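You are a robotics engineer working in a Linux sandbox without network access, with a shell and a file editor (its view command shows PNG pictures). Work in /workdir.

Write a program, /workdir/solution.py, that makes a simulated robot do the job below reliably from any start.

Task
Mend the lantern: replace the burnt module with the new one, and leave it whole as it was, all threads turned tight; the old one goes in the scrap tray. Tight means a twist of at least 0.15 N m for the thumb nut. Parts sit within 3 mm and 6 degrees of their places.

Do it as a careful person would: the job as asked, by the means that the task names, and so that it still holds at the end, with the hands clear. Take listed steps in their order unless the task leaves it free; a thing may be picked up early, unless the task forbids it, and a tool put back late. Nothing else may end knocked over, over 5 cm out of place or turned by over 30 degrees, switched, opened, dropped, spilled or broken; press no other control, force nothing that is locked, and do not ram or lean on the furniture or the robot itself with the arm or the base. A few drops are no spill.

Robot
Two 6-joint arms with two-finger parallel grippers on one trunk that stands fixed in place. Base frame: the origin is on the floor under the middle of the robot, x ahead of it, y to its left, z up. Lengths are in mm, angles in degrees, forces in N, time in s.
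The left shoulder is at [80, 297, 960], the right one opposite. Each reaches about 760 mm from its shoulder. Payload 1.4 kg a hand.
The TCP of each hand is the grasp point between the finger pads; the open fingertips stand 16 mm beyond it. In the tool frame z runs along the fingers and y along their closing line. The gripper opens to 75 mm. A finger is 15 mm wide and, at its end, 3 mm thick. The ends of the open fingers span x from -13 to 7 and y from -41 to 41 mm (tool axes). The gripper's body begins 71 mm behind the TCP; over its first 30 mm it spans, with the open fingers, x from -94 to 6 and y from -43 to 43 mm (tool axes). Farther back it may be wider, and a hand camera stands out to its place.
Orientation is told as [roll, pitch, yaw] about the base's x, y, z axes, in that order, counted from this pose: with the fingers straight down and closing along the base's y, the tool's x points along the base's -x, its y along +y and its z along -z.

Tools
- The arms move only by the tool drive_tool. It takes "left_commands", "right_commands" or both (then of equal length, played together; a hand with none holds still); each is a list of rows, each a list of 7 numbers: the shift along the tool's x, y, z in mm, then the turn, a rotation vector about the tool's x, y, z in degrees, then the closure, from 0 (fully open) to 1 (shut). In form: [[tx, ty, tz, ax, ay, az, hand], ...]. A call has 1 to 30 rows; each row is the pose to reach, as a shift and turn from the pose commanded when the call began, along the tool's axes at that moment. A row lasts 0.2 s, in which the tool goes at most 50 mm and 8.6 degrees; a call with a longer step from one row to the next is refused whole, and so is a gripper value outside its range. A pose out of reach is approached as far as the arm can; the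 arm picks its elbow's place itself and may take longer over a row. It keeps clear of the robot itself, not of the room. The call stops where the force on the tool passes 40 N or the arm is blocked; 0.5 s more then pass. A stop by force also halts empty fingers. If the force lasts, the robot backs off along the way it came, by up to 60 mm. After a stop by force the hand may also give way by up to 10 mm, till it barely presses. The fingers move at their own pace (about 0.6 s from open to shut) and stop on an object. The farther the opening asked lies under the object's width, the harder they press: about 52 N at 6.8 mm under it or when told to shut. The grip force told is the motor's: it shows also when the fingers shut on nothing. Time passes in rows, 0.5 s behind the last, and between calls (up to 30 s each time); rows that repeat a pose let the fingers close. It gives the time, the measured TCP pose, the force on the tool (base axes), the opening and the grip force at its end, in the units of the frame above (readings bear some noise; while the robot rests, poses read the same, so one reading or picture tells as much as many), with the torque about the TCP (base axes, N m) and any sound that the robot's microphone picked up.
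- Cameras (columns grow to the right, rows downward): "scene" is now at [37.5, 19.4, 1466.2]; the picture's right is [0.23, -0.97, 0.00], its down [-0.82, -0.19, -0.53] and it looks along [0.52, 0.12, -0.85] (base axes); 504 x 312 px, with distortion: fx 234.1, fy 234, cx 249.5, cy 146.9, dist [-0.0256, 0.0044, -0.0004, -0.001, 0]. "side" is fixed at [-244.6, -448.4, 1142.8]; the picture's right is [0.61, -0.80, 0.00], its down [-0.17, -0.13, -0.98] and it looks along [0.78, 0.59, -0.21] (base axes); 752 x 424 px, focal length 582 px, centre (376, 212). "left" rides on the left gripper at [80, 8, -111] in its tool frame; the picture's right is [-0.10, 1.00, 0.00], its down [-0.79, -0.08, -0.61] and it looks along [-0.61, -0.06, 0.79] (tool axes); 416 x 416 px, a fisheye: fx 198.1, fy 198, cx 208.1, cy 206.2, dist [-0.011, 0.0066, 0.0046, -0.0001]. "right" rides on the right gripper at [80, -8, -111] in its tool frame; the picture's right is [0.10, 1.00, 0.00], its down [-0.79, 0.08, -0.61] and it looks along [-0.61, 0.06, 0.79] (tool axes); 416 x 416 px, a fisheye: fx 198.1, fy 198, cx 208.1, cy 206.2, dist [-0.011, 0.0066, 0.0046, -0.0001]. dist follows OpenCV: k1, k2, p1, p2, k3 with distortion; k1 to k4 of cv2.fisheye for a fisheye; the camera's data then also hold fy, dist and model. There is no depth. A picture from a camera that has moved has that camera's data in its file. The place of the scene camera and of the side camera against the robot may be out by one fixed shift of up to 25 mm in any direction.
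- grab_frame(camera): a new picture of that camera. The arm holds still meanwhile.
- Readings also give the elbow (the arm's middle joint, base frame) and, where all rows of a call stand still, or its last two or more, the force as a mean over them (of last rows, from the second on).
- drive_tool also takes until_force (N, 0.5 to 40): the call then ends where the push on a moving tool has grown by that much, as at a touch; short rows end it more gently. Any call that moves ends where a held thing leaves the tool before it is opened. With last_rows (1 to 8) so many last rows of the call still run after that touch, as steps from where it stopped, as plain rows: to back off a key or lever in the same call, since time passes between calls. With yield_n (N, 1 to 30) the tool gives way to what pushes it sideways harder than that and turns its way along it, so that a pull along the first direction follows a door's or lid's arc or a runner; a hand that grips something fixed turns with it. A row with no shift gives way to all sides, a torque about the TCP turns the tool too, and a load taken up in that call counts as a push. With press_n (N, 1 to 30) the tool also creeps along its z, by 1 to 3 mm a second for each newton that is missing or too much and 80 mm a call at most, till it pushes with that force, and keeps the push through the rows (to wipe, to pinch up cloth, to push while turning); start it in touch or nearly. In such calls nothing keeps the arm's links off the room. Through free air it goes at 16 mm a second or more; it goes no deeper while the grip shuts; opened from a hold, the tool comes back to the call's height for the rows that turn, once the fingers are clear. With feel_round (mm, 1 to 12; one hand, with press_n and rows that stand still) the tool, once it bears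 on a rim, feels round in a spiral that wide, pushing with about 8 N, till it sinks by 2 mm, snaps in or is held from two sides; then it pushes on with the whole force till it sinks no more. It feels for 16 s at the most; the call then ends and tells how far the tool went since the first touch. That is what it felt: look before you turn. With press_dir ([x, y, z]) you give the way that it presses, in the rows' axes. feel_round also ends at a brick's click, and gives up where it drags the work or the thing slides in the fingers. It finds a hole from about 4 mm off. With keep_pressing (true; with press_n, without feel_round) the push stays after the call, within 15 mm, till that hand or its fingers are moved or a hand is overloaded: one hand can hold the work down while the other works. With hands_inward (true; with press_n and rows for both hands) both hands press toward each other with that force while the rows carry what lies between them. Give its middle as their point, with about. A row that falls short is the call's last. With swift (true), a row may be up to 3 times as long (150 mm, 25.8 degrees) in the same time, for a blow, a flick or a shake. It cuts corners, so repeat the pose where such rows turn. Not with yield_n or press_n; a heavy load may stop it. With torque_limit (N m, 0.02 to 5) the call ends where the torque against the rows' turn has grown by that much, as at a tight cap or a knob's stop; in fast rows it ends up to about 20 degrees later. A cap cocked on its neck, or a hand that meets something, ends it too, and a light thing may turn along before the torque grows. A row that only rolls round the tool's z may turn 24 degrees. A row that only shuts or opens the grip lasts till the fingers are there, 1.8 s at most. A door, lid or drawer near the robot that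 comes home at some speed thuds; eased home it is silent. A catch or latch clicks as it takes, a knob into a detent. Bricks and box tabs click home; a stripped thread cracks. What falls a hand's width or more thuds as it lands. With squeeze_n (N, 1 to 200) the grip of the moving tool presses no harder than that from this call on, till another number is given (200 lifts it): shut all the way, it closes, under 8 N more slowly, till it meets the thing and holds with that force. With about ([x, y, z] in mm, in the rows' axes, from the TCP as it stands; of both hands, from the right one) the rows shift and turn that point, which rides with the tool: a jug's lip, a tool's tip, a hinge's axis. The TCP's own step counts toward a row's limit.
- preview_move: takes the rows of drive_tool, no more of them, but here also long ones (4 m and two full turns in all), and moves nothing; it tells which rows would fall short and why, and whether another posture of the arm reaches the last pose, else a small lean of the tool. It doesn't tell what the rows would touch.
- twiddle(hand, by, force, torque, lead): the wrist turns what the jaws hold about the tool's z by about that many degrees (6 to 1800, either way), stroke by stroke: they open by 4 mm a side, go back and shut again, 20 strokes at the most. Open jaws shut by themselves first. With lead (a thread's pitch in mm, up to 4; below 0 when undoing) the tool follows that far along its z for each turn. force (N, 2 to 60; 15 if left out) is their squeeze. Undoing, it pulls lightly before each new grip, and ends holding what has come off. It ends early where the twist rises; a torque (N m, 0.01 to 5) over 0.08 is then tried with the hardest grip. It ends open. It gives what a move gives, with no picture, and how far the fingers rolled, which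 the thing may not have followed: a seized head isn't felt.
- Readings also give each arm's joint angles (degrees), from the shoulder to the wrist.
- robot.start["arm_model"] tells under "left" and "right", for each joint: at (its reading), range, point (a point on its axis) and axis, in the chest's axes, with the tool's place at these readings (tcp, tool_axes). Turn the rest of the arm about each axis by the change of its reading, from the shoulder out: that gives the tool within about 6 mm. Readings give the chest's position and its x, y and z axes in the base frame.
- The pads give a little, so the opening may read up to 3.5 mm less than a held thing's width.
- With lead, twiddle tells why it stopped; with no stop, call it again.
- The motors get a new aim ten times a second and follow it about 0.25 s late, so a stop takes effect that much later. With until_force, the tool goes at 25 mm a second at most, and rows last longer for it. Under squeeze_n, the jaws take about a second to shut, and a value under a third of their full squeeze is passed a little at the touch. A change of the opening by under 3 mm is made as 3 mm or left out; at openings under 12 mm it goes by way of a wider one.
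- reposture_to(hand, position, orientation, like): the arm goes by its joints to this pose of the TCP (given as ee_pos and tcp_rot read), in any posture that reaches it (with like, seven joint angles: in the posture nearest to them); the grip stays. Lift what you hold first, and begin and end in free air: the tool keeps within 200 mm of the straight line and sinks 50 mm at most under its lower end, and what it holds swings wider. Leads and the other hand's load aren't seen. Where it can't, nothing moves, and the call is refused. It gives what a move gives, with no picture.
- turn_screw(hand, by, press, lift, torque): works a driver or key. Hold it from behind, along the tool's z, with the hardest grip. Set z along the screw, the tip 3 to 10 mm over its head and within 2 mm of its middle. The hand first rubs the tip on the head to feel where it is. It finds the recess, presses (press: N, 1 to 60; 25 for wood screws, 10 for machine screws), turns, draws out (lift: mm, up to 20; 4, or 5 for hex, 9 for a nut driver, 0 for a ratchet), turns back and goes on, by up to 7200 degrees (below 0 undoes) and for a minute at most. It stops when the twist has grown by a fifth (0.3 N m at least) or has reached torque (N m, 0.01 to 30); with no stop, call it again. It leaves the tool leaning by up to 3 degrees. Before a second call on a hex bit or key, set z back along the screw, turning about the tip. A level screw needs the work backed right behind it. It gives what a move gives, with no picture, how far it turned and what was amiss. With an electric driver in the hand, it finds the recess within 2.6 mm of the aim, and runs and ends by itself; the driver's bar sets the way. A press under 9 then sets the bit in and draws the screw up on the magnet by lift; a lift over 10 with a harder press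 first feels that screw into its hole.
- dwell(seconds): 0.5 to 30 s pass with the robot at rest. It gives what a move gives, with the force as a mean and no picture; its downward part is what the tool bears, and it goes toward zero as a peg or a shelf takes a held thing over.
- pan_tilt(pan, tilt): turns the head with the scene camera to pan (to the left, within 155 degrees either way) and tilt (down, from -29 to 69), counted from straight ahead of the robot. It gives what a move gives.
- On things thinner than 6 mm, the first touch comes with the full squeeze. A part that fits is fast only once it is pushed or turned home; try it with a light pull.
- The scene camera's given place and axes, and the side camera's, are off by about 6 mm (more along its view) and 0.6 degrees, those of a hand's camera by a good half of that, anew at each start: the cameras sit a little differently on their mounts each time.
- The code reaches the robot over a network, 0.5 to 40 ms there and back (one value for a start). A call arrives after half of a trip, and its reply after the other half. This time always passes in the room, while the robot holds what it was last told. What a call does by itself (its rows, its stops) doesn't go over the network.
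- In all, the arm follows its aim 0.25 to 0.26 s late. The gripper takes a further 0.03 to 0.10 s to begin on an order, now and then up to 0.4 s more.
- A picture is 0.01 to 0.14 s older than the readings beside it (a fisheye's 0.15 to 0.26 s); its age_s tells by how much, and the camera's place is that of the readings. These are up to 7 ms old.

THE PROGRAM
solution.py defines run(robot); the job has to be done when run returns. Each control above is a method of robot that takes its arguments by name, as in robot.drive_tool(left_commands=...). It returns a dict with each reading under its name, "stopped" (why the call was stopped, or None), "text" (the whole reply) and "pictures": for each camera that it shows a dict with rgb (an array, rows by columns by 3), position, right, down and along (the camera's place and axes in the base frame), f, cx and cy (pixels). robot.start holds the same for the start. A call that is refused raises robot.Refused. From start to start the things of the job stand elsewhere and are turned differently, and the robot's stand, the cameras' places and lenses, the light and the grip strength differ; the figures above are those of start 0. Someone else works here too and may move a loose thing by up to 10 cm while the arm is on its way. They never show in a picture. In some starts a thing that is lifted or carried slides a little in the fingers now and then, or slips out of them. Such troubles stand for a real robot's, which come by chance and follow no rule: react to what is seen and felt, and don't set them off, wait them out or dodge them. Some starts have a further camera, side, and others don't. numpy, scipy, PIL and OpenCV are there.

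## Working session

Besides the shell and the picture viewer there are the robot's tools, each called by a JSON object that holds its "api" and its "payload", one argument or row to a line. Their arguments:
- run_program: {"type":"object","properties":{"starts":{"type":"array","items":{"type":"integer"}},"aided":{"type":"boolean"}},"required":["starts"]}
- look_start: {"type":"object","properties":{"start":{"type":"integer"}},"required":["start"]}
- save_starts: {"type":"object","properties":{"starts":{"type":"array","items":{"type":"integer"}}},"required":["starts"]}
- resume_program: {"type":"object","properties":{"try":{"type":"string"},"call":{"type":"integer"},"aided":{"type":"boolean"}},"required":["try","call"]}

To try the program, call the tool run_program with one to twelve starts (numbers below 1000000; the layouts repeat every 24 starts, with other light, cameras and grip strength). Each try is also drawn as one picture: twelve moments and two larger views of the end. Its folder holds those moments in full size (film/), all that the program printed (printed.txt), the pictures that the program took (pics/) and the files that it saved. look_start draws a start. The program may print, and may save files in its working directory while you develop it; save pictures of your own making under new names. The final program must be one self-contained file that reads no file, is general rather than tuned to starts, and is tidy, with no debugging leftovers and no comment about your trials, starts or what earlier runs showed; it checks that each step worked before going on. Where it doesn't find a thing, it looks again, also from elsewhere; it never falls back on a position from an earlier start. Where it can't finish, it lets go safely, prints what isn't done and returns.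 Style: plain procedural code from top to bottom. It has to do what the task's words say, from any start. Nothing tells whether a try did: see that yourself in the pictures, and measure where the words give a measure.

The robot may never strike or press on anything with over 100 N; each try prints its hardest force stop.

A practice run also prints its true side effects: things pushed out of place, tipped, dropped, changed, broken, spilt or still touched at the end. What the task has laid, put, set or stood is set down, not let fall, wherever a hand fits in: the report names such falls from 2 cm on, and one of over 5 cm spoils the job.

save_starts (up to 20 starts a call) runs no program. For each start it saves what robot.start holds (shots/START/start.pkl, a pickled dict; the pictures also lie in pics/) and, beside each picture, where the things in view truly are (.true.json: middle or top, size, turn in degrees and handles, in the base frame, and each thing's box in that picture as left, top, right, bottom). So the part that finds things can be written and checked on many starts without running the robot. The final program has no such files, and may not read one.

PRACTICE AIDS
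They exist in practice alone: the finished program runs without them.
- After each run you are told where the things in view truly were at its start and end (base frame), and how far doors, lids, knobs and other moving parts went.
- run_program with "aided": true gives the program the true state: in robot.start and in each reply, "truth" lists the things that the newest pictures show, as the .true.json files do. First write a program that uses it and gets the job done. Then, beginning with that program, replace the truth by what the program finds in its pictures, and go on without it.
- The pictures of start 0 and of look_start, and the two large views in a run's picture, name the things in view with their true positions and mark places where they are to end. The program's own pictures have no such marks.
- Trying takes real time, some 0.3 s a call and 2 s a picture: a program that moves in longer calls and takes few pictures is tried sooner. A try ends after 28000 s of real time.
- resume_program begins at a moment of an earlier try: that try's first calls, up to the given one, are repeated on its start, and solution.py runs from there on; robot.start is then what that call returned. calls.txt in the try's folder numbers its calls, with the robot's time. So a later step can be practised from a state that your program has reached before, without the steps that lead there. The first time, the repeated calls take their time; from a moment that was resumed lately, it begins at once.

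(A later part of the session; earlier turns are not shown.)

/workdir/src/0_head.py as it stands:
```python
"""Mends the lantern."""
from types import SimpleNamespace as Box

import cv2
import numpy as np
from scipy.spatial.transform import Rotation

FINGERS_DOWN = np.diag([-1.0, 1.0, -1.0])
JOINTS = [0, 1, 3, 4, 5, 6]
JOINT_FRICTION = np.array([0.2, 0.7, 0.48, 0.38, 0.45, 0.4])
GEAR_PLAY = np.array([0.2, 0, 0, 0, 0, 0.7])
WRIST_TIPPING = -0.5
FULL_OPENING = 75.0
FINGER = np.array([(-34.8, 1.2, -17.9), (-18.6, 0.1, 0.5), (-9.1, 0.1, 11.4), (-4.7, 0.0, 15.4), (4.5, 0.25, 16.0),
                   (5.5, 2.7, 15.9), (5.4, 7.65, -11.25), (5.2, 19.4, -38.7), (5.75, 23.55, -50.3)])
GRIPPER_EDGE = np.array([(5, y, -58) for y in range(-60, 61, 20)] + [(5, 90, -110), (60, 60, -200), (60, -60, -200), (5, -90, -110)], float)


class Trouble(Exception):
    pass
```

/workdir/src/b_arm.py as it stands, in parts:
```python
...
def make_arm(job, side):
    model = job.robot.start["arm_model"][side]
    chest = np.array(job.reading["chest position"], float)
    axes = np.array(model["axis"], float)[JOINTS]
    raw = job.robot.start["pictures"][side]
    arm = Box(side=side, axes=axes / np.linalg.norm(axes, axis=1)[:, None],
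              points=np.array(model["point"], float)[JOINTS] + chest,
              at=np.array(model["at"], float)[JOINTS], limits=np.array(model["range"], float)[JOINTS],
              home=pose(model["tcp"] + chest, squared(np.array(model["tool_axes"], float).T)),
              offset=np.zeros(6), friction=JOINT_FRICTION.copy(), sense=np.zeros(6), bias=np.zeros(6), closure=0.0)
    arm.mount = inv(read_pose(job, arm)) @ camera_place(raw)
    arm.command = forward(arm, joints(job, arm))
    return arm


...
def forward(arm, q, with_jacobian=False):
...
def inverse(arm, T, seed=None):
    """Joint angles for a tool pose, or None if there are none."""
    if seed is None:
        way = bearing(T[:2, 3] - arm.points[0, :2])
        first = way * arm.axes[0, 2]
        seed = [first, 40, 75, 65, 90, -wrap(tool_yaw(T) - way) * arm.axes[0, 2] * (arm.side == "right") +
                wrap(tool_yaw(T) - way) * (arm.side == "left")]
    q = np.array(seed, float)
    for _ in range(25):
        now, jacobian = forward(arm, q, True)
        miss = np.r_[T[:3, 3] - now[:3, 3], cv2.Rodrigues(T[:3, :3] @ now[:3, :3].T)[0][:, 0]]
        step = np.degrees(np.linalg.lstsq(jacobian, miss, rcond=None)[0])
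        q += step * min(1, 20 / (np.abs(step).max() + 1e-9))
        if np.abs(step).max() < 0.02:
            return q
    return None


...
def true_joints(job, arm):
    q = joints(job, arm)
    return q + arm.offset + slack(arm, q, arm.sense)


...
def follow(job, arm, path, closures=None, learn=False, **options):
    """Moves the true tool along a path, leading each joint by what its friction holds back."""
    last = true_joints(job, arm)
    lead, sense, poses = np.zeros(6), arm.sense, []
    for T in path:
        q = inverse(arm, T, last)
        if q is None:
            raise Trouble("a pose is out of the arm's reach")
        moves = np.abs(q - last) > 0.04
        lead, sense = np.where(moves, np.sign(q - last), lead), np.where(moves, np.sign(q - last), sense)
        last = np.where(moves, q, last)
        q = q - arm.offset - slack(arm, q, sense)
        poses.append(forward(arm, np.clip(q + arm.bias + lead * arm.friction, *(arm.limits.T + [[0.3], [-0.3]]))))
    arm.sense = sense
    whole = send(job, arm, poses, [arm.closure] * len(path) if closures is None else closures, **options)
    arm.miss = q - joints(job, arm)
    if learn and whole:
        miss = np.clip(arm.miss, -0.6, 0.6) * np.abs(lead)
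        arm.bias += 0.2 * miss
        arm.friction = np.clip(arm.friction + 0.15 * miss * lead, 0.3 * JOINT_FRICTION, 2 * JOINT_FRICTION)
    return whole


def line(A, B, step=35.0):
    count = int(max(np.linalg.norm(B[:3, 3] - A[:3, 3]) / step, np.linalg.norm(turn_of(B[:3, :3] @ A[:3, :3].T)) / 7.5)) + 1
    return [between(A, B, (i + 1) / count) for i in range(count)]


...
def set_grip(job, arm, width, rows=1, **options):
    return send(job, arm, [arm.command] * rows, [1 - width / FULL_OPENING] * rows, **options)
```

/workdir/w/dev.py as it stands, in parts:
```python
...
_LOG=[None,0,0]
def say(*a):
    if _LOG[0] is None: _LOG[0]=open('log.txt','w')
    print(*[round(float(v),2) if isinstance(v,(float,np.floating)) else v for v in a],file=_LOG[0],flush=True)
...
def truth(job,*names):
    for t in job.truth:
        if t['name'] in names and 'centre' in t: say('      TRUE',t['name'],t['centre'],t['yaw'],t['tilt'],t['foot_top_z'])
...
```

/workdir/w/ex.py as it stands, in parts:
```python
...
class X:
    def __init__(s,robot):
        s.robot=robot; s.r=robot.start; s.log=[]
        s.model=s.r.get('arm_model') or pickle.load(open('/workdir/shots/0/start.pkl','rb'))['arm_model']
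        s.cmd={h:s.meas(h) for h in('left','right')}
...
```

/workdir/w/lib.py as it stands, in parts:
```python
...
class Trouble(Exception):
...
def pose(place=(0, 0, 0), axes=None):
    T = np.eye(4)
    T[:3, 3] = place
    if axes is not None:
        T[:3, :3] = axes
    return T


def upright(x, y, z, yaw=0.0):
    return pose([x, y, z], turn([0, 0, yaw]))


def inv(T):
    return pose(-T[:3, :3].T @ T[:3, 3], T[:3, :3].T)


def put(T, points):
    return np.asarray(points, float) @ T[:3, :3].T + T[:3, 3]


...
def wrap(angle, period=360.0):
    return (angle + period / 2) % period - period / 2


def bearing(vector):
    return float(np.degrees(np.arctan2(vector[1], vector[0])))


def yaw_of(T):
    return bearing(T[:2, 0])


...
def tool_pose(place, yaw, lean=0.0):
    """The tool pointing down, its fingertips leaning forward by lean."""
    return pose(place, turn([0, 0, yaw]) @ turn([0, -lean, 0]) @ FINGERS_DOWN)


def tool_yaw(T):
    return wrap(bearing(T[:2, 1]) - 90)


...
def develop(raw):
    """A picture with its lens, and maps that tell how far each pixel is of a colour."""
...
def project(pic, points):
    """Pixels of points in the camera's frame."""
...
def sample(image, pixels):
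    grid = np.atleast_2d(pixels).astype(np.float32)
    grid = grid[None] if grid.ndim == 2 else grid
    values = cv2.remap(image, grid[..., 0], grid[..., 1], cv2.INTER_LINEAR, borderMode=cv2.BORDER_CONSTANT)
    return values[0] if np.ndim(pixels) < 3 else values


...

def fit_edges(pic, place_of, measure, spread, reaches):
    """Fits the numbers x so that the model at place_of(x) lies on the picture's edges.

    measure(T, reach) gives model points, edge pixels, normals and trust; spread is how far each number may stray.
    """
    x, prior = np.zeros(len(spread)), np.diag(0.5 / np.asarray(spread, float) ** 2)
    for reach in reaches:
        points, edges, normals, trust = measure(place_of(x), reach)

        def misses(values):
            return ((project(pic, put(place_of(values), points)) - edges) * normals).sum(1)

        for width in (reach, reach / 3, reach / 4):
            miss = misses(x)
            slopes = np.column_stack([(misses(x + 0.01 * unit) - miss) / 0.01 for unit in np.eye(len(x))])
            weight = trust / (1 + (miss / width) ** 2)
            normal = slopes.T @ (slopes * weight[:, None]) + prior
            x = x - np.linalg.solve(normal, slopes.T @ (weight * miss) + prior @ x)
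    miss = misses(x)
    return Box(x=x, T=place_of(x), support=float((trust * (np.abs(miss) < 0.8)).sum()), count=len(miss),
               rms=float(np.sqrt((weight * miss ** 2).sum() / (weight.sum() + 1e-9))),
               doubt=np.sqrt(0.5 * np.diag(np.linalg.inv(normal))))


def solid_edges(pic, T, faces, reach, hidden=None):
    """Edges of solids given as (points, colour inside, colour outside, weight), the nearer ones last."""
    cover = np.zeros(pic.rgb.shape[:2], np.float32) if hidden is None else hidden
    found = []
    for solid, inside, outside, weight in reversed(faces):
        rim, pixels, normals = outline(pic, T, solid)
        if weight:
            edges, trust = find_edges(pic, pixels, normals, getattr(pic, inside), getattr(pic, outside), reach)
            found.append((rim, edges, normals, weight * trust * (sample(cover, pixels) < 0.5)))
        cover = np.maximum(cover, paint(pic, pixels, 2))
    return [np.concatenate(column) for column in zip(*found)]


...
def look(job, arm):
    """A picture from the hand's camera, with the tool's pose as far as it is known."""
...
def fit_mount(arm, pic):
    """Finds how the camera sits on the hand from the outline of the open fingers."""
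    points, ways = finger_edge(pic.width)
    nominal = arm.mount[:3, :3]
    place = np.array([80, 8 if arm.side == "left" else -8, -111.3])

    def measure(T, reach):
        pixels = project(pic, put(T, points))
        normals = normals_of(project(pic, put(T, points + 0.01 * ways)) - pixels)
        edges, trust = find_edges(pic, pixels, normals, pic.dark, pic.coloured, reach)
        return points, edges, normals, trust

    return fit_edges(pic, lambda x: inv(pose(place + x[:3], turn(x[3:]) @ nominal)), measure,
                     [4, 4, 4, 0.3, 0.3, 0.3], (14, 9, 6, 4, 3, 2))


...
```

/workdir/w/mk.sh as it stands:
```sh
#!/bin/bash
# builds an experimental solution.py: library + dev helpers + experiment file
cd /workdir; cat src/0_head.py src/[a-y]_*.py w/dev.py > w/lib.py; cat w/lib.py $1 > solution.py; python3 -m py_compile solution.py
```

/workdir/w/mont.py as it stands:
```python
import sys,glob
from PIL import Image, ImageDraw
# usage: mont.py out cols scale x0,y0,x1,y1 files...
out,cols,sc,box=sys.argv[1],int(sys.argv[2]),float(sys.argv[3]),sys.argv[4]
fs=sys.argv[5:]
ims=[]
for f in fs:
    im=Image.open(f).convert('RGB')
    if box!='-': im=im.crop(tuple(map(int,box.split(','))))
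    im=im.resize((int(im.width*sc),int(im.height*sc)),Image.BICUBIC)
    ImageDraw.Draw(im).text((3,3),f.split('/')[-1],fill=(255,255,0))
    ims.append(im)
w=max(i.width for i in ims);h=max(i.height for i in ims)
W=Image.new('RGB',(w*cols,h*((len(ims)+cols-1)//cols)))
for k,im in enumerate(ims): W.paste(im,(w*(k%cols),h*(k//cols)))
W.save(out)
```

```bash
cd /workdir; cat w/e2.py; grep -v '^  \.' runs/007_start0/log.txt | cut -c1-200| head -60
```

```text
BASE=prism([(z,62.03,36.2,23.9) for z in (6.5,44.5)])
HOOD=prism([(z,61.6,29.35,23.1) for z in (112.1,115.05)])
NUTS=[lathe([(121.1,12.05),(131,12.05)],(s*47,0)) for s in(-1,1)]
FACES=[(BASE,'orange','green',1),(HOOD,'orange','green',1),(NUTS[0],'dark','coloured',1),(NUTS[1],'dark','coloured',1)]
def locate(job,arm,W,faces=FACES,reaches=(14,8,5,3,2),keepW=False):
    pic=look(job,arm);T0=inv(pic.place)@W
    f=fit_edges(pic,lambda x:T0@pose([0,0,100])@pose(x[:3],turn(x[3:]))@pose([0,0,-100]),lambda T,r:solid_edges(pic,T,faces,r,pic.hidden),[20]*3+[5]*3,reaches)
    Tt=W@inv(f.T)@inv(arm.mount);q=joints(job,arm)
    arm.offset=inverse(arm,Tt,q)-q
    say('LOC',pic.n,f.rms,f.support,f.x,'off',arm.offset,'tool in L',put(inv(W),Tt[:3,3]),turn_of(Tt[:3,:3]@FINGERS_DOWN))
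    return pic
def run(robot):
    job=load_state(robot,'006_start0');arm=job.arm;_LOG[1]=50;t0=time.time()
    W=job.W=upright(427,233,740,-29);N=put(W,[-47,0,0]);z=137.
    locate(job,arm,W);move(job,arm,tool_pose(N+[0,0,z],-90));locate(job,arm,W);oa=arm.offset.copy()
    for k in range(12):
        arm.offset=oa.copy();move(job,arm,tool_pose(N+[0,0,z],-90))
        set_grip(job,arm,18,1)
        follow(job,arm,[tool_pose(N+[0,0,z+0.5*i/12],-90+180*i/12) for i in range(1,13)]+[tool_pose(N+[0,0,z+.5],90)]);z+=.5
        move(job,arm,tool_pose(N+[0,0,z+3],90),learn=False)
        locate(job,arm,W,FACES[:2]);truth(job,'thumb nut','lantern base')
        move(job,arm,tool_pose(N+[0,0,z],90),learn=False)
        set_grip(job,arm,34,1);locate(job,arm,W,FACES[:2]);truth(job,'thumb nut')
        follow(job,arm,[tool_pose(N+[0,0,z],90-180*i/12) for i in range(1,13)]+[tool_pose(N+[0,0,z],-90)])
        save_state(job,'s%d'%k)
    say(time.time()-t0)
LOC 51 0.28 146.35 [ 2.26  0.1   0.02 -0.    0.03 -2.01] off [ 0.66 -0.8   0.64 -0.44  1.98 -2.39] tool in L [-50.03   5.34 139.22] [  1.53  -0.5  -88.66]
LOC 53 0.26 144.83 [ 0.8  -0.9  -1.43 -0.1   0.35 -0.27] off [ 0.51 -1.34  1.08 -0.7   1.99 -2.27] tool in L [-47.66   1.38 137.78] [  0.2   -0.16 -90.01]
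LOC 58 0.18 114.87 [-2.62 -0.02  1.82  1.12 -0.2   3.15] off [-0.16  0.77 -1.14  0.13  1.18 -6.11] tool in L [-47.44   1.73 136.76] [ 0.62  1.47 86.6 ]
      TRUE lantern base [425.0, 231.0, 805.0] -26.0 0 [740.0, 869.0]
      TRUE thumb nut [383.0, 251.0, 867.0] 157.0 1 [859.0, 874.0]
      TRUE thumb nut [468.0, 210.0, 864.0] -26.0 0 [856.0, 871.0]
LOC 61 0.2 112.27 [-0.77 -0.25 -0.44  0.31 -0.29  0.19] off [-0.24  1.33 -2.01  0.85  1.06 -6.38] tool in L [-47.4    1.26 138.04] [ 0.38  0.27 90.19]
      TRUE thumb nut [382.0, 251.0, 866.0] 161.0 0 [858.0, 873.0]
      TRUE thumb nut [467.0, 210.0, 863.0] -25.0 0 [856.0, 871.0]
STATE s0 after call 62
LOC 67 0.18 111.17 [-3.81  1.29  2.21  1.36  0.09  2.49] off [-0.    0.63 -0.74 -0.24  0.82 -5.3 ] tool in L [-46.28  -0.71 136.04] [ 0.07  1.96 87.49]
      TRUE lantern base [426.0, 231.0, 805.0] -26.0 0 [740.0, 869.0]
      TRUE thumb nut [384.0, 252.0, 867.0] -22.0 1 [860.0, 875.0]
      TRUE thumb nut [468.0, 210.0, 864.0] -26.0 0 [856.0, 871.0]
LOC 70 0.18 106.15 [-0.42  0.2  -0.63  0.   -0.51 -0.1 ] off [ 0.22  1.   -1.52  0.62  1.06 -4.98] tool in L [-46.54  -1.13 136.25] [ 0.58  0.62 90.3 ]
      TRUE thumb nut [383.0, 253.0, 866.0] -19.0 0 [859.0, 874.0]
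      TRUE thumb nut [467.0, 211.0, 863.0] -26.0 0 [856.0, 871.0]
STATE s1 after call 71
LOC 76 0.19 109.5 [-3.84  0.22  1.82  1.14 -0.13  3.17] off [-0.04  0.94 -1.33  0.12  1.15 -6.02] tool in L [-47.2    1.34 137.45] [ 0.69  1.94 86.43]
      TRUE lantern base [424.0, 231.0, 805.0] -25.0 1 [740.0, 869.0]
      TRUE thumb nut [382.0, 251.0, 868.0] 158.0 1 [860.0, 876.0]
      TRUE thumb nut [467.0, 211.0, 864.0] -25.0 1 [856.0, 871.0]
LOC 79 0.21 109.8 [-1.09 -0.08 -0.52  0.36 -0.44  0.52] off [-0.09  1.76 -2.6   1.14  1.06 -6.58] tool in L [-46.52   1.56 138.76] [ 0.45  0.82 89.6 ]
      TRUE thumb nut [381.0, 251.0, 867.0] 161.0 0 [859.0, 874.0]
      TRUE thumb nut [466.0, 212.0, 863.0] -25.0 0 [856.0, 871.0]
STATE s2 after call 80
LOC 85 0.18 110.24 [-3.76  1.56  2.46  1.32  0.3   3.54] off [-0.13  0.69 -0.7  -0.53  0.77 -6.47] tool in L [-46.7   -0.12 137.26] [-0.09  1.9  85.96]
      TRUE lantern base [424.0, 232.0, 805.0] -25.0 1 [740.0, 870.0]
      TRUE thumb nut [383.0, 251.0, 869.0] -22.0 1 [861.0, 877.0]
      TRUE thumb nut [468.0, 211.0, 864.0] -25.0 1 [856.0, 871.0]
LOC 88 0.18 109.88 [-1.81 -1.04 -0.88  0.06 -0.8  -0.29] off [ 0.11  1.61 -2.35  0.93  1.1  -5.94] tool in L [-46.33  -0.12 137.21] [ 1.03  0.57 90.11]
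      TRUE thumb nut [381.0, 252.0, 867.0] -19.0 0 [860.0, 875.0]
      TRUE thumb nut [466.0, 212.0, 863.0] -25.0 0 [856.0, 871.0]
STATE s3 after call 89
LOC 94 0.2 109.05 [-5.27  0.77  1.83  1.19  0.2   4.33] off [-0.09  1.19 -1.57 -0.12  0.98 -7.22] tool in L [-46.69   0.23 138.16] [ 0.16  2.19 85.05]
      TRUE lantern base [423.0, 232.0, 805.0] -24.0 1 [740.0, 870.0]
      TRUE thumb nut [381.0, 251.0, 869.0] 158.0 1 [862.0, 877.0]
      TRUE thumb nut [467.0, 212.0, 864.0] -24.0 1 [856.0, 871.0]
LOC 97 0.2 109.79 [-1.28 -0.84 -0.53  0.33 -0.61 -0.01] off [-0.1   2.1  -3.01  1.11  0.98 -7.23] tool in L [-46.6    0.78 139.11] [ 0.66  0.96 90.02]
      TRUE thumb nut [379.0, 251.0, 868.0] 163.0 0 [860.0, 875.0]
      TRUE thumb nut [465.0, 212.0, 863.0] -24.0 0 [856.0, 871.0]
STATE s4 after call 98
LOC 103 0.19 106.61 [-5.18  1.41  1.74  1.36 -0.02  3.41] off [ 0.06  1.12 -1.53  0.17  0.9  -6.16] tool in L [-45.97  -1.22 139.08] [ 0.29  2.22 86.03]
      TRUE lantern base [423.0, 232.0, 805.0] -25.0 1 [740.0, 870.0]
      TRUE thumb nut [381.0, 252.0, 870.0] -22.0 1 [862.0, 877.0]
      TRUE thumb nut [466.0, 212.0, 864.0] -25.0 1 [856.0, 871.0]
LOC 106 0.18 111.96 [-1.07 -0.45 -0.33  0.15 -0.43  0.09] off [ 0.12  1.75 -2.54  0.99  0.98 -6.18] tool in L [-46.09  -0.92 139.05] [ 0.33  0.8  90.02]
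      TRUE thumb nut [380.0, 253.0, 868.0] -18.0 0 [861.0, 876.0]
      TRUE thumb nut [465.0, 213.0, 863.0] -25.0 0 [856.0, 871.0]
STATE s5 after call 107
LOC 112 0.2 107.01 [-4.94  0.75  2.29  1.39  0.63  4.37] off [-0.37  0.97 -1.01 -0.73  0.59 -7.55] tool in L [-46.91   0.64 139.72] [-0.27  2.17 84.75]
      TRUE lantern base [423.0, 232.0, 805.0] -24.0 1 [740.0, 871.0]
      TRUE thumb nut [381.0, 251.0, 871.0] 158.0 1 [863.0, 879.0]
      TRUE thumb nut [467.0, 212.0, 864.0] -24.0 1 [856.0, 871.0]
LOC 115 0.21 110.94 [-2.43 -1.78 -0.72  0.1  -1.04  0.83] off [-0.26  2.58 -3.58  1.2   1.02 -8.27] tool in L [-45.93   1.28 140.39] [ 1.39  1.07 88.79]
      TRUE thumb nut [378.0, 250.0, 869.0] 163.0 0 [861.0, 876.0]
      TRUE thumb nut [464.0, 213.0, 863.0] -24.0 0 [856.0, 871.0]
STATE s6 after call 116
LOC 121 0.2 107.18 [-7.51  0.79  1.17  1.27 -0.82  4.2 ] off [ 0.42  2.32 -3.5   1.59  1.47 -6.59] tool in L [-45.53  -0.31 140.97] [ 1.85  3.01 85.49]
      TRUE lantern base [421.0, 233.0, 804.0] -25.0 0 [740.0, 868.0]
```

```bash
cd /workdir; python3 - <<'E'
import pickle,json
d=pickle.load(open('runs/008_start0/k/038.pkl','rb'))
print(d['reading'].keys())
print([ (t['name'],t.get('centre'),t.get('yaw')) for t in d['reading'].get('truth',[])])
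print(d['reading']['text'])
E
tail -5 runs/008_start0/calls.txt | cut -c1-200; python3 w/mont.py w/a.png 3 1.4 - runs/008_start0/pics/$(ls runs/008_start0/pics | grep png | sed -n 15p) runs/008_start0/pics/$(ls runs/008_start0/pics | grep png | sed -n 16p) runs/008_start0/pics/$(ls runs/008_start0/pics | grep png | sed -n 17p)
```

```text
dict_keys(['stopped', 'text', 't', 'left_ee_pos', 'left_tcp_rot', 'left_ft_force', 'left_wrist_torque', 'left_opening', 'left_grasp_force', 'left_joint angles', 'left_elbow', 'right_ee_pos', 'right_tcp_rot', 'right_ft_force', 'right_wrist_torque', 'right_opening', 'right_grasp_force', 'right_joint angles', 'right_elbow', "left joints allow a turn about the tool's z of", 'chest position', 'chest axes', 'head pan, tilt', 'truth', 'pictures'])
[('lantern base', [426.0, 234.0, 804.0], -27.0), ('new module', [556.0, 151.0, 760.0], 125.0), ('cone reflector', [427.0, 234.0, 811.0], -27.0), ('lantern globe', [426.0, 234.0, 818.0], -27.0), ('lantern hood', [426.0, 234.0, 860.0], -27.0), ('thumb nut', [384.0, 255.0, 869.0], -82.0), ('thumb nut', [468.0, 213.0, 863.0], -27.0), ('burnt module', [426.0, 234.0, 812.0], -27.0), ('scrap tray', None, -176.0), ('scrap tray', [544.0, 12.0, 753.0], -176.0), ('round lens', [435.0, 620.0, 745.0], -90.0), ('wide reflector', [525.0, 610.0, 751.0], -90.0), ('leaflet', [779.0, 130.0, 873.0], -105.0), ('torch bezel', [615.0, 590.0, 750.0], -90.0)]
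t: 80.4
left_ee_pos: [384.5, 257.1, 879.3]
left_tcp_rot: [-0.5, -1.2, -107.6]
left_ft_force: [0.3, -0.1, -0.4]
left_wrist_torque: [0.02, 0.0, 0.05]
left_opening: 33.9
left_grasp_force: 0.1
left_joint angles: [14.7, 15.5, 0.0, 110.1, 54.9, 88.9, -92.9]
left_elbow: [148.0, 277.1, 1214.0]
right_ee_pos: [398.1, -301.0, 883.9]
right_tcp_rot: [-0.6, -0.2, 0.5]
right_ft_force: [0.5, -0.3, 0.0]
right_wrist_torque: [-0.02, -0.01, 0.03]
right_opening: 75.0
right_grasp_force: 0.2
right_joint angles: [0.1, 26.8, 0.0, 93.4, 59.6, 90.6, -0.4]
right_elbow: [199.0, -299.9, 1195.9]
left joints allow a turn about the tool's z of: [20.0, -220.0]
chest position: [-0.0, -0.0, 959.9]
chest axes: [[1.0, 0.0, 0.0], [0.0, 1.0, 0.0], [0.0, 0.0, 1.0]]
head pan, tilt: [13.1, 57.7]
106 210.3 s drive_tool
107 210.3 s grab_frame
108 211.6 s drive_tool
109 211.6 s grab_frame
110 213.2 s drive_tool
```

View /workdir/w/a.png

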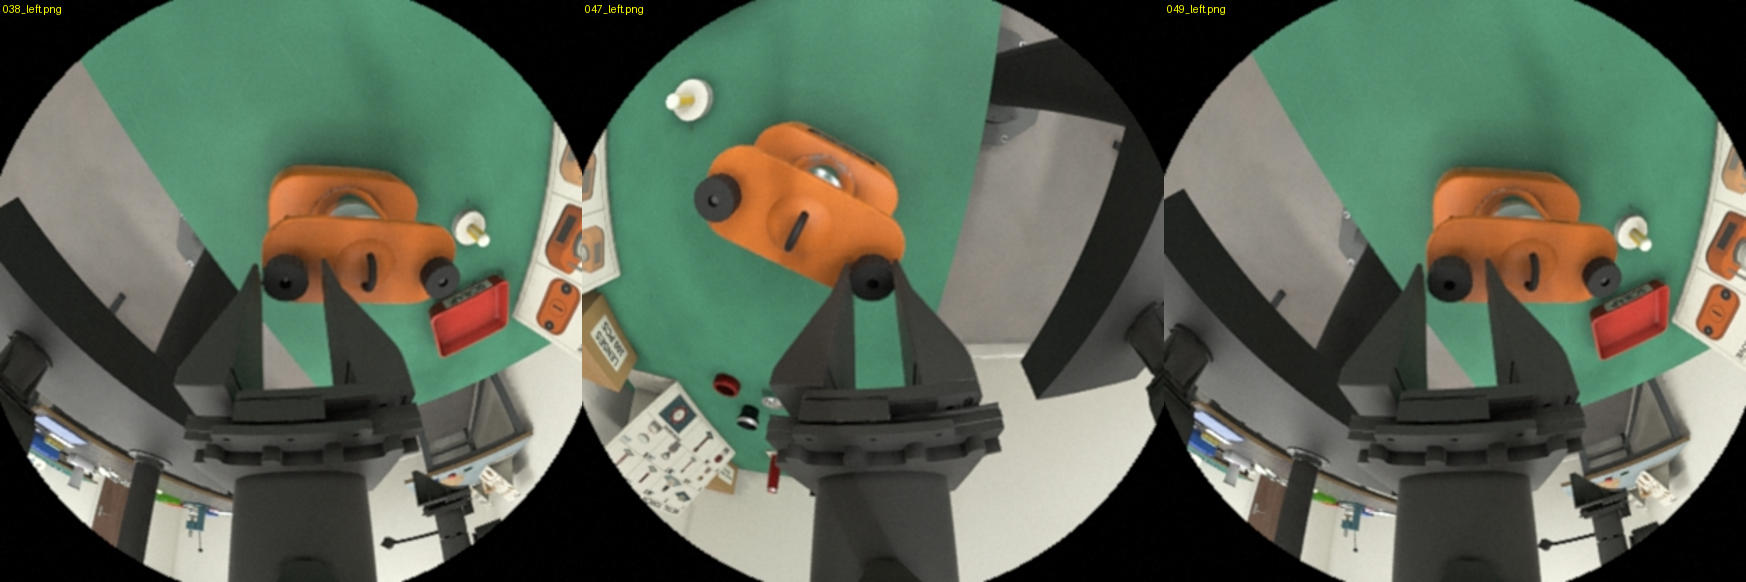

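```bash
cd /workdir; cat >> w/dev.py <<'E'
def now(job,*names):
    job.truth=job.reading.get('truth',[])
    say('      NOW',*['%s %s %s t%s f%s;'%(t['name'][-6:],[int(v) for v in t['centre']],int(t['yaw']),t['tilt'],int(t['foot_top_z'][0])) for t in job.truth if t['name'] in names and 'centre' in t])
def load_pic_state(robot,run,n):
    d=pickle.load(open(f'/workdir/runs/{run}/k/%03d.pkl'%n,'rb'));_LOG[1]=n
    return Box(robot=robot,reading=d['reading'],arm=Box(**d['arm']))
E
cat w/ehead.py > w/e4.py; cat >> w/e4.py <<'E'
def run(robot):
    job=load_pic_state(robot,'008_start0',38);arm=job.arm
    arm.offset=np.array([0.71,-0.38,0.21,-0.55,1.8,-7.34])
    W=upright(429,232,740,-31);N=put(W,[-47,0,0]);mid=bearing(N[:2]-[60,300]);a,b=mid-105,mid+105
    z=135+10*210/360;dz=210/360
    follow(job,arm,[tool_pose(N+[0,0,z],a)]*3+[tool_pose(N+[0,0,z+dz*i/13],a+210*i/13) for i in range(1,14)]+[tool_pose(N+[0,0,z+dz],b)],[1-18/75]*17,swift=True);z+=dz
    now(job,'thumb nut','lantern base')
    follow(job,arm,[tool_pose(N+[0,0,z],b)]*2+[tool_pose(N+[0,0,z],b-210*i/10) for i in range(1,11)]+[tool_pose(N+[0,0,z],a)],[1-34/75]*13,swift=True)
    now(job,'thumb nut','lantern base')
    set_grip(job,arm,18,3);now(job,'thumb nut','lantern base')
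    for k in range(7):
        follow(job,arm,[tool_pose(N+[0,0,z],a+30*k+15*i) for i in (1,2)],swift=True);now(job,'thumb nut','lantern base')
        look(job,arm);truth(job,'thumb nut','lantern base')
E
bash w/mk.sh w/e4.py
```

```text
(no output)
```

{"api": "resume_program", "payload": {
  "try": "runs/008_start0",
  "call": 38,
  "aided": true
}}

```text
start 0: the program ran to its end; ended at 95 s after 17 calls; force stops 0; side effects: ln nut0 is still touched; picture: runs/009_start0/film.png
truly, at the start (base frame, mm): lantern base middle [429.0, 232.0, 804.0], turned -31.0 degrees; new module middle [556.0, 151.0, 760.0], turned 125.0 degrees; cone reflector middle [429.0, 232.0, 811.0], turned -31.0 degrees; lantern globe middle [429.0, 232.0, 818.0], turned -31.0 degrees; lantern hood middle [429.0, 232.0, 860.0], turned -31.0 degrees; thumb nut middle [389.0, 256.0, 863.0], turned -31.0 degrees; thumb nut middle [469.0, 207.0, 863.0], turned -31.0 degrees; burnt module middle [429.0, 232.0, 812.0], turned -31.0 degrees; scrap tray top [544.0, 12.0, 744.0], turned -176.0 degrees; scrap tray middle [544.0, 12.0, 753.0], turned -176.0 degrees
truly, at the end (base frame, mm): lantern base middle [341.0, 266.0, 804.0], turned 179.0 degrees; new module middle [556.0, 151.0, 760.0], turned 125.0 degrees; cone reflector middle [340.0, 265.0, 811.0], turned 179.0 degrees; lantern globe middle [341.0, 266.0, 818.0], turned 179.0 degrees; lantern hood middle [341.0, 266.0, 860.0], turned 179.0 degrees; thumb nut middle [388.0, 265.0, 869.0], turned -70.0 degrees; thumb nut middle [294.0, 266.0, 863.0], turned 179.0 degrees; burnt module middle [341.0, 265.0, 812.0], turned 179.0 degrees; scrap tray top [544.0, 12.0, 744.0], turned -176.0 degrees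; scrap tray middle [544.0, 12.0, 753.0], turned -176.0 degrees; round lens middle [435.0, 620.0, 745.0], turned -90.0 degrees; wide reflector middle [525.0, 610.0, 751.0], turned -90.0 degrees; leaflet middle [779.0, 130.0, 873.0], turned -105.0 degrees; torch bezel middle [615.0, 590.0, 750.0], turned -90.0 degrees
```

```bash
cd /workdir; grep -v TRUE runs/009_start0/log.txt | cut -c1-200; grep TRUE runs/009_start0/log.txt | head -6; python3 w/mont.py w/a.png 4 2 120,120,340,290 runs/009_start0/pics/*_left.png
```

```text
  . 39 t 84.3 17 l [382.1 252.4 882.3] 96.9 F [1.1, -0.7, -0.3] [0.0, -0.02, 0.0] o 21.8 24.8 
      NOW n base [425, 234, 804] -26 t0 f740; mb nut [384, 254, 870] 127 t2 f862; mb nut [468, 213, 863] -26 t0 f856;
  . 40 t 87.5 13 l [389.1 258.2 882.4] -112.6 F [2.8, -0.6, 0.3] [0.02, 0.07, 0.05] o 33.8 0.0 
      NOW n base [425, 234, 804] -26 t0 f740; mb nut [384, 254, 869] 83 t0 f862; mb nut [468, 213, 863] -26 t0 f856;
  . 41 t 88.8 3 l [389.1 258.3 882.4] -112.7 F [2.4, -0.2, -0.1] [0.0, 0.06, 0.05] o 22.6 30.6 
      NOW n base [425, 234, 804] -26 t0 f740; mb nut [383, 254, 869] 83 t0 f862; mb nut [468, 213, 863] -26 t0 f856;
  . 42 t 89.7 2 l [392.3 251.9 881.8] -84.4 F [0.8, -0.8, 0.9] [0.07, 0.11, -0.32] o 22.7 31.5 
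      NOW n base [434, 246, 804] -1 t0 f740; mb nut [387, 246, 869] 110 t0 f862; mb nut [481, 245, 863] -1 t0 f856;
  . 44 t 90.7 2 l [395.8 255.2 882.1] -53.3 F [-1.8, 1.3, 0.0] [-0.16, 0.2, -0.1] o 22.7 31.6 
      NOW n base [434, 272, 804] 30 t0 f740; mb nut [394, 248, 869] 141 t0 f862; mb nut [475, 295, 864] 30 t0 f856;
  . 46 t 91.6 2 l [397.9 255.7 881.7] -23.9 F [2.4, 1.3, 0.4] [0.01, 0.01, -0.27] o 22.7 31.2 
      NOW n base [422, 290, 804] 60 t0 f740; mb nut [399, 249, 869] 171 t0 f862; mb nut [446, 330, 863] 60 t0 f856;
  . 48 t 92.5 2 l [398.3 258.7 881.9] 5.8 F [5.4, -0.1, 0.0] [0.08, -0.03, -0.3] o 22.7 32.0 
      NOW n base [402, 303, 804] 89 t0 f740; mb nut [401, 256, 869] -160 t0 f862; mb nut [403, 350, 863] 89 t0 f856;
  . 50 t 93.5 2 l [394.2 261.4 881.8] 37.0 F [0.9, 0.9, -1.2] [-0.1, -0.22, -0.16] o 22.7 32.2 
      NOW n base [374, 303, 804] 121 t0 f740; mb nut [398, 262, 869] -128 t0 f862; mb nut [350, 343, 863] 121 t0 f856;
  . 52 t 94.4 2 l [390.3 261.6 882.2] 66.6 F [4.6, 3.0, 1.1] [-0.01, 0.02, -0.19] o 22.7 32.3 
      NOW n base [352, 288, 804] 150 t0 f740; mb nut [393, 264, 869] -99 t0 f862; mb nut [312, 311, 863] 150 t0 f856;
  . 54 t 95.4 2 l [386.1 260.2 882.1] 96.5 F [4.3, 2.4, 0.7] [0.05, 0.1, -0.34] o 22.7 32.1 
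      NOW n base [341, 266, 804] 179 t0 f740; mb nut [388, 265, 869] -70 t0 f862; mb nut [294, 266, 863] 179 t0 f856;
      TRUE lantern base [434.0, 246.0, 804.0] -1.0 0 [740.0, 868.0]
      TRUE thumb nut [387.0, 246.0, 869.0] 110.0 0 [862.0, 877.0]
      TRUE thumb nut [481.0, 245.0, 863.0] -1.0 0 [856.0, 871.0]
      TRUE lantern base [434.0, 272.0, 804.0] 30.0 0 [740.0, 869.0]
      TRUE thumb nut [394.0, 248.0, 869.0] 141.0 0 [862.0, 877.0]
      TRUE thumb nut [475.0, 295.0, 864.0] 30.0 0 [856.0, 871.0]
```

View /workdir/w/a.png

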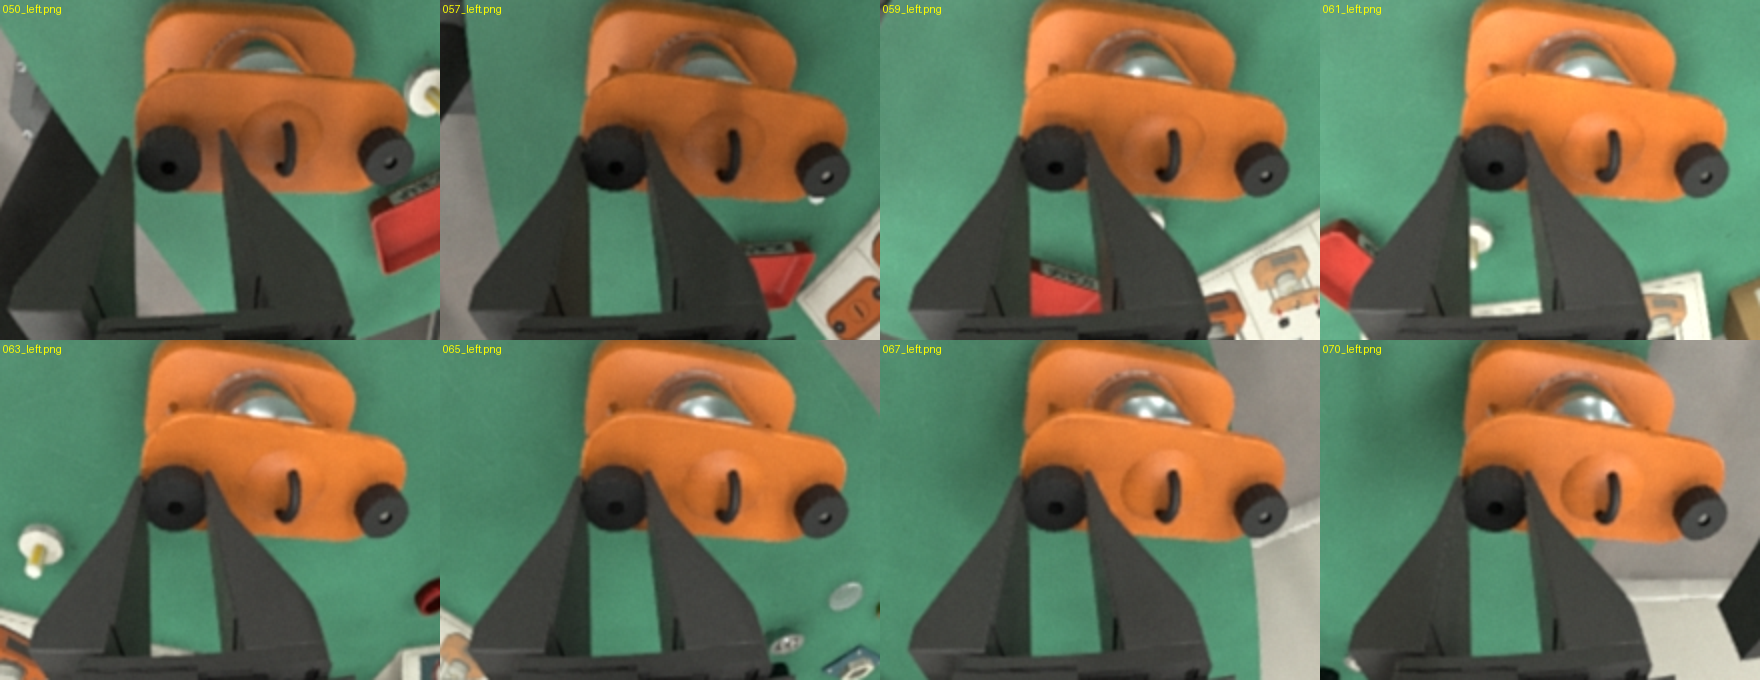

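```bash
cd /workdir; cat > w/tab.py <<'E'
import json,numpy as np,glob,pickle
def things(s):
    D={}
    for f in glob.glob(f'shots/{s}/pics/000_*.true.json'):
        for t in json.load(open(f))['things']:
            if 'centre' in t: D.setdefault(t['name'],[]);  D[t['name']]+=[t] if all(u['centre']!=t['centre'] for u in D[t['name']]) else []
    return D
if __name__=='__main__':
  for s in range(24):
    D=things(s);o=f'{s:2d} '
    for n in('lantern base','new module','scrap tray','leaflet'):
        for t in D.get(n,[])[:1]:
            c=np.array(t['centre'][:2]);o+=f"| {n[-6:]} {c[0]:4.0f},{c[1]:4.0f} y{t['yaw']:4.0f} "
            if n!='leaflet': o+=f"L{np.hypot(*(c-[60,300])):4.0f} R{np.hypot(*(c-[60,-300])):4.0f} "
    print(o,[int(t['yaw']) for t in D.get('thumb nut',[])])
E
python3 w/tab.py
```

```text
 0 | n base  429, 232 y -31 L 375 R 647 | module  556, 151 y 125 L 518 R 670 | p tray  544,  12 y-176 L 563 R 576  [-31, -31]
 1 | n base  451, 111 y -46 L 434 R 567 | module  409,-118 y-117 L 545 R 394 | p tray  515,-170 y -90 L 654 R 473  [-46, -46]
 2 | n base  503, 239 y -75 L 447 R 698 | module  399,  11 y 108 L 445 R 460 | p tray  543,  27 y  15 L 555 R 583  [-75, -75]
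 3 | n base  524, 231 y -73 L 469 R 705 | module  490, 413 y  74 L 445 R 833 | p tray  294, 192 y -39 L 258 R 545  [-73, -73]
 4 | n base  391, 114 y -54 L 380 R 530 | module  506,  78 y  95 L 498 R 585 | p tray  353, -60 y-178 L 464 R 379  [-54, -54]
 5 | n base  487,  50 y -62 L 495 R 552 | module  582, 242 y 156 L 525 R 752 | p tray  615,-170 y -90 L 727 R 570  [-62, -62]
 6 | n base  503,  55 y-160 L 506 R 568 | module  486, 257 y -35 L 428 R 701 | p tray  515,-170 y -90 L 654 R 473  [-160, -160]
 7 | n base  395, 180 y-110 L 356 R 585 | module  658, 298 y -52 L 598 R 846 | p tray  605,  39 y 101 L 604 R 642  [-110, -110]
 8 | n base  316,-106 y-114 L 480 R 321 | module  526, 229 y 111 L 471 R 705 | p tray  536,  43 y -73 L 541 R 587  [-114, -114]
 9 | n base  432, 107 y -61 L 419 R 551 | module  457, -25 y 123 L 513 R 483 | p tray  565, -70 y -90 L 626 R 555  [-61, -61]
10 | n base  456, -72 y -85 L 543 R 457 | module  565, 202 y  45 L 514 R 712 | p tray  615, -70 y -90 L 667 R 601  [-85, -85]
11 | n base  496, 205 y -41 L 446 R 667 | module  415, -26 y-170 L 482 R 448 | p tray  515,-170 y -90 L 654 R 473  [-41, -41]
12 | n base  442, -66 y -80 L 529 R 448 | module  581, 180 y -49 L 535 R 708 | p tray  600, -46 y-179 L 641 R 597  [-80, -80]
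13 | n base  497,  82 y-121 L 488 R 580 | module  353, 184 y  91 L 315 R 566 | p tray  465, -70 y -90 L 549 R 466 | eaflet  705, 120 y -92  [-121, -121]
14 | n base  453,  45 y-110 L 468 R 523 | module  546, 268 y  89 L 487 R 748 | p tray  615,-170 y -90 L 727 R 570  [-110, -110]
15 | n base  406,  71 y -99 L 415 R 507 | module  486, 385 y-112 L 434 R 807 | p tray  565, -20 y -90 L 598 R 577  [-99, -99]
16 | n base  515, 156 y -64 L 477 R 644 | module  697, 150 y -98 L 654 R 780 | p tray  599, -30 y 161 L 632 R 603  [-64, -64]
17 | n base  449,  -9 y -95 L 497 R 486 | module  411, 108 y-164 L 400 R 538 | p tray  618, -51 y 149 L 659 R 611  [-95, -95]
18 | n base  391, 258 y -58 L 334 R 649 | module  383,  56 y 104 L 405 R 481 | p tray  505,  48 y-142 L 511 R 565  [-58, -58]
19 | n base  480, 272 y -98 L 421 R 710 | module  623, 265 y 117 L 564 R 798 | p tray  519,  91 y 129 L 504 R 603  [-98, -98]
20 | n base  528, 209 y-138 L 477 R 691 | module  376, -39 y 169 L 463 R 410 | p tray  539,  51 y 164 L 540 R 594  [-138, -138]
21 | n base  483, -52 y -25 L 550 R 490 | module  345,  85 y 165 L 357 R 479 | p tray  515,-220 y -90 L 691 R 462  [-25, -25]
22 | n base  386, 221 y-123 L 335 R 615 | module  443, 415 y-163 L 400 R 811 | p tray  397,  40 y  96 L 426 R 479  [-123, -123]
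23 | n base  363, -35 y -84 L 452 R 403 | module  298,-318 y-138 L 662 R 239 | p tray  404,-262 y  90 L 659 R 346 | eaflet  643,-392 y-135  [-84, -84]
```

```bash
cd /workdir; python3 - <<'E'
import re
s=open('src/c_cam.py').read()
old=s[s.index('def fit_edges'):s.index('def solid_edges')]
new='''def fit_edges(pic, place_of, measure, spread, reaches):
    """Fits the numbers x so that the model at place_of(x) lies on the picture's edges.

    measure(T, reach) gives model points, edge pixels, normals and trust; spread is the covariance of x before the fit.
    """
    x, prior = np.zeros(len(spread)), np.linalg.inv(spread)
    for reach in reaches:
        points, edges, normals, trust = measure(place_of(x), reach)

        def misses(values):
            return ((project(pic, put(place_of(values), points)) - edges) * normals).sum(1)

        slopes = np.column_stack([(misses(x + 0.01 * unit) - misses(x - 0.01 * unit)) / 0.02 for unit in np.eye(len(x))])
        for width in (reach, reach / 3, reach / 4):
            miss = misses(x)
            weight = 2 * trust / (1 + (miss / width) ** 2)
            normal = slopes.T @ (slopes * weight[:, None]) + prior
            x = x - np.linalg.solve(normal, slopes.T @ (weight * miss) + prior @ x)
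    miss = misses(x)
    return Box(x=x, T=place_of(x), support=float((trust * (np.abs(miss) < 0.8)).sum()), count=len(miss),
               rms=float(np.sqrt((weight * miss ** 2).sum() / (weight.sum() + 1e-9))), spread=np.linalg.inv(normal))


'''
s=s.replace(old,new).replace("[4, 4, 4, 0.3, 0.3, 0.3], (14","np.diag([4, 4, 4, 0.3, 0.3, 0.3]) ** 2, (14")
open('src/c_cam.py','w').write(s)
s=open('src/b_arm.py').read()
s=s.replace("""        way = bearing(T[:2, 3] - arm.points[0, :2])
        first = way * arm.axes[0, 2]
        seed = [first, 40, 75, 65, 90, -wrap(tool_yaw(T) - way) * arm.axes[0, 2] * (arm.side == "right") +
                wrap(tool_yaw(T) - way) * (arm.side == "left")]
""","""        way = bearing(T[:2, 3] - arm.points[0, :2])
        seed = [way * arm.axes[0, 2], 40, 75, 65, 90, -wrap(tool_yaw(T) - way) * arm.axes[0, 2]]
""")
s=s.replace("bias=np.zeros(6), closure=0.0)","bias=np.zeros(6), closure=0.0,\n              travel=np.zeros(6), spread=np.diag([1.2] * 6 + [1.0] * 3) ** 2)")
s=s.replace("        last = np.where(moves, q, last)\n","        arm.travel += np.abs(q - last) * moves\n        last = np.where(moves, q, last)\n")
open('src/b_arm.py','w').write(s)
E
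cat > src/d_see.py <<'E'
def sight(job, arm, thing, faces, stray=None, reaches=(12, 7, 4, 2.5), pic=None, enough=40):
    """Looks at a thing that stands on the bench, and corrects its place and the arm's joint offsets together.

    stray tells how far (mm, degrees) it may have moved since this arm's last look; None if it was left alone.
    """
    pic = pic or look(job, arm)
    spread = arm.spread.copy()
    spread[:6, :6] += np.diag(0.04 ** 2 + 0.25 ** 2 * np.minimum(arm.travel / 15, 1))
    if stray:
        spread[6:], spread[:, 6:] = 0, 0
        spread[6:, 6:] = np.diag([stray[0], stray[0], stray[1]]) ** 2
    q = true_joints(job, arm)

    def place_of(x):
        return inv(forward(arm, q + x[:6]) @ arm.mount) @ thing.pose @ upright(x[6], x[7], 0, x[8])

    fit = fit_edges(pic, place_of, lambda T, reach: solid_edges(pic, T, faces, reach, pic.hidden), spread, reaches)
    seen(job, arm, thing, pic, fit)
    if fit.support < enough:
        return False
    arm.offset, arm.spread, arm.travel = arm.offset + fit.x[:6], fit.spread, np.zeros(6)
    thing.pose = thing.pose @ upright(fit.x[6], fit.x[7], 0, fit.x[8])
    return True


def plan_view(pic, image, z=BENCH):
    """A picture's map of the level z: one cell for each point of GRID."""
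    points = put(inv(pic.place), np.dstack([GRID, np.full(GRID.shape[:2], z)]))
    pixels = project(pic, points)
    pixels[points[..., 2] < 0.3 * np.linalg.norm(points, axis=2)] = -10
    return sample(image, pixels)


E
cat >> src/0_head.py <<'E'
E
python3 - <<'E'
s=open('/workdir/src/0_head.py').read()
s=s.replace("FINGERS_DOWN =","BENCH = 740.0\nCELL = 4.0\nGRID = np.dstack(np.meshgrid(np.arange(100, 900, CELL), np.arange(-700, 700, CELL), indexing=\"ij\"))\nFINGERS_DOWN =")
open('/workdir/src/0_head.py','w').write(s)
E
cat >> w/dev.py <<'E'
def seen(job,arm,thing,pic,fit):
    if job is not None: say('  SEE',getattr(pic,'n',0),getattr(thing,'name',''),'rms',fit.rms,'sup',int(fit.support),'/',fit.count,'dq',fit.x[:6],'dW',fit.x[6:],'->',(thing.pose@upright(fit.x[6],fit.x[7],0,fit.x[8]))[:2,3].round(1),round(yaw_of(thing.pose)+fit.x[8],1))
E
bash w/mk.sh w/ehead.py; cat > w/t1.py <<'E'
import sys;sys.path.insert(0,'w')
from lib import *
st=pickle.load(open('shots/0/start.pkl','rb'))
job=Box(robot=Box(start=st),reading=st)
for side in('left','right'):
    arm=make_arm(job,side);print(arm.axes,arm.points,arm.limits)
    for yaw in(-60,0,60): print(inverse(arm,tool_pose([420,200 if side=='left' else -200,800],yaw)))
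pic=develop(st['pictures']['scene'])
im=plan_view(pic,pic.rgb)[::-1,::-1]
im=cv2.resize(im,None,fx=3,fy=3)
for x in range(200,900,100):
    r=int((896-x)/4*3);cv2.line(im,(0,r),(2000,r),(0,0,255),1);cv2.putText(im,str(x),(0,r),0,.4,(0,0,0))
for y in range(-600,700,100):
    r=int((696-y)/4*3);cv2.line(im,(r,0),(r,2000),(0,0,255),1);cv2.putText(im,str(y),(r,10),0,.4,(0,0,0))
cv2.imwrite('w/a.png',im[...,::-1])
E
python3 w/t1.py
```

```text
[[ 0.    0.   -1.  ]
 [ 0.13  0.99  0.  ]
 [ 0.13  0.99  0.  ]
 [ 0.13  0.99  0.  ]
 [ 0.99 -0.13  0.01]
 [-0.01 -0.01  1.  ]] [[  60.   300.   919. ]
 [  79.8  297.4  959.9]
 [  87.9  296.3 1223.8]
 [ 336.9  263.6 1246.4]
 [ 376.6  258.4 1172.6]
 [ 337.8  263.9 1137.1]] [[-148.  173.]
 [ -88.  118.]
 [   2.  175.]
 [ -88.   88.]
 [   2.  178.]
 [-118.  118.]]
[ 19.88  39.16  94.14  46.71  90.   -40.11]
[13.9  41.11 90.68 48.22 90.   13.91]
[  9.19  35.57 100.39  44.06  90.    69.2 ]
[[ 0.    0.    1.  ]
 [-0.    1.    0.  ]
 [-0.    1.    0.  ]
 [-0.    1.    0.  ]
 [-1.   -0.   -0.  ]
 [ 0.   -0.01 -1.  ]] [[  60.  -300.   919. ]
 [  80.  -299.9  959.9]
 [ 199.  -299.7 1195.6]
 [ 440.9 -299.2 1124.1]
 [ 480.7 -299.1 1050.2]
 [ 441.3 -299.5 1014.8]] [[-148.  173.]
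 [ -88.  118.]
 [   2.  175.]
 [ -88.   88.]
 [   2.  178.]
 [-118.  118.]]
[  9.2   35.57 100.36  44.07  90.    69.21]
[13.91 41.1  90.68 48.22 90.   13.91]
[ 19.88  39.15  94.14  46.71  90.   -40.12][ WARN:0@0.329] global loadsave.cpp:1063 imwrite_ Unsupported depth image for selected encoder is fallbacked to CV_8U.
```

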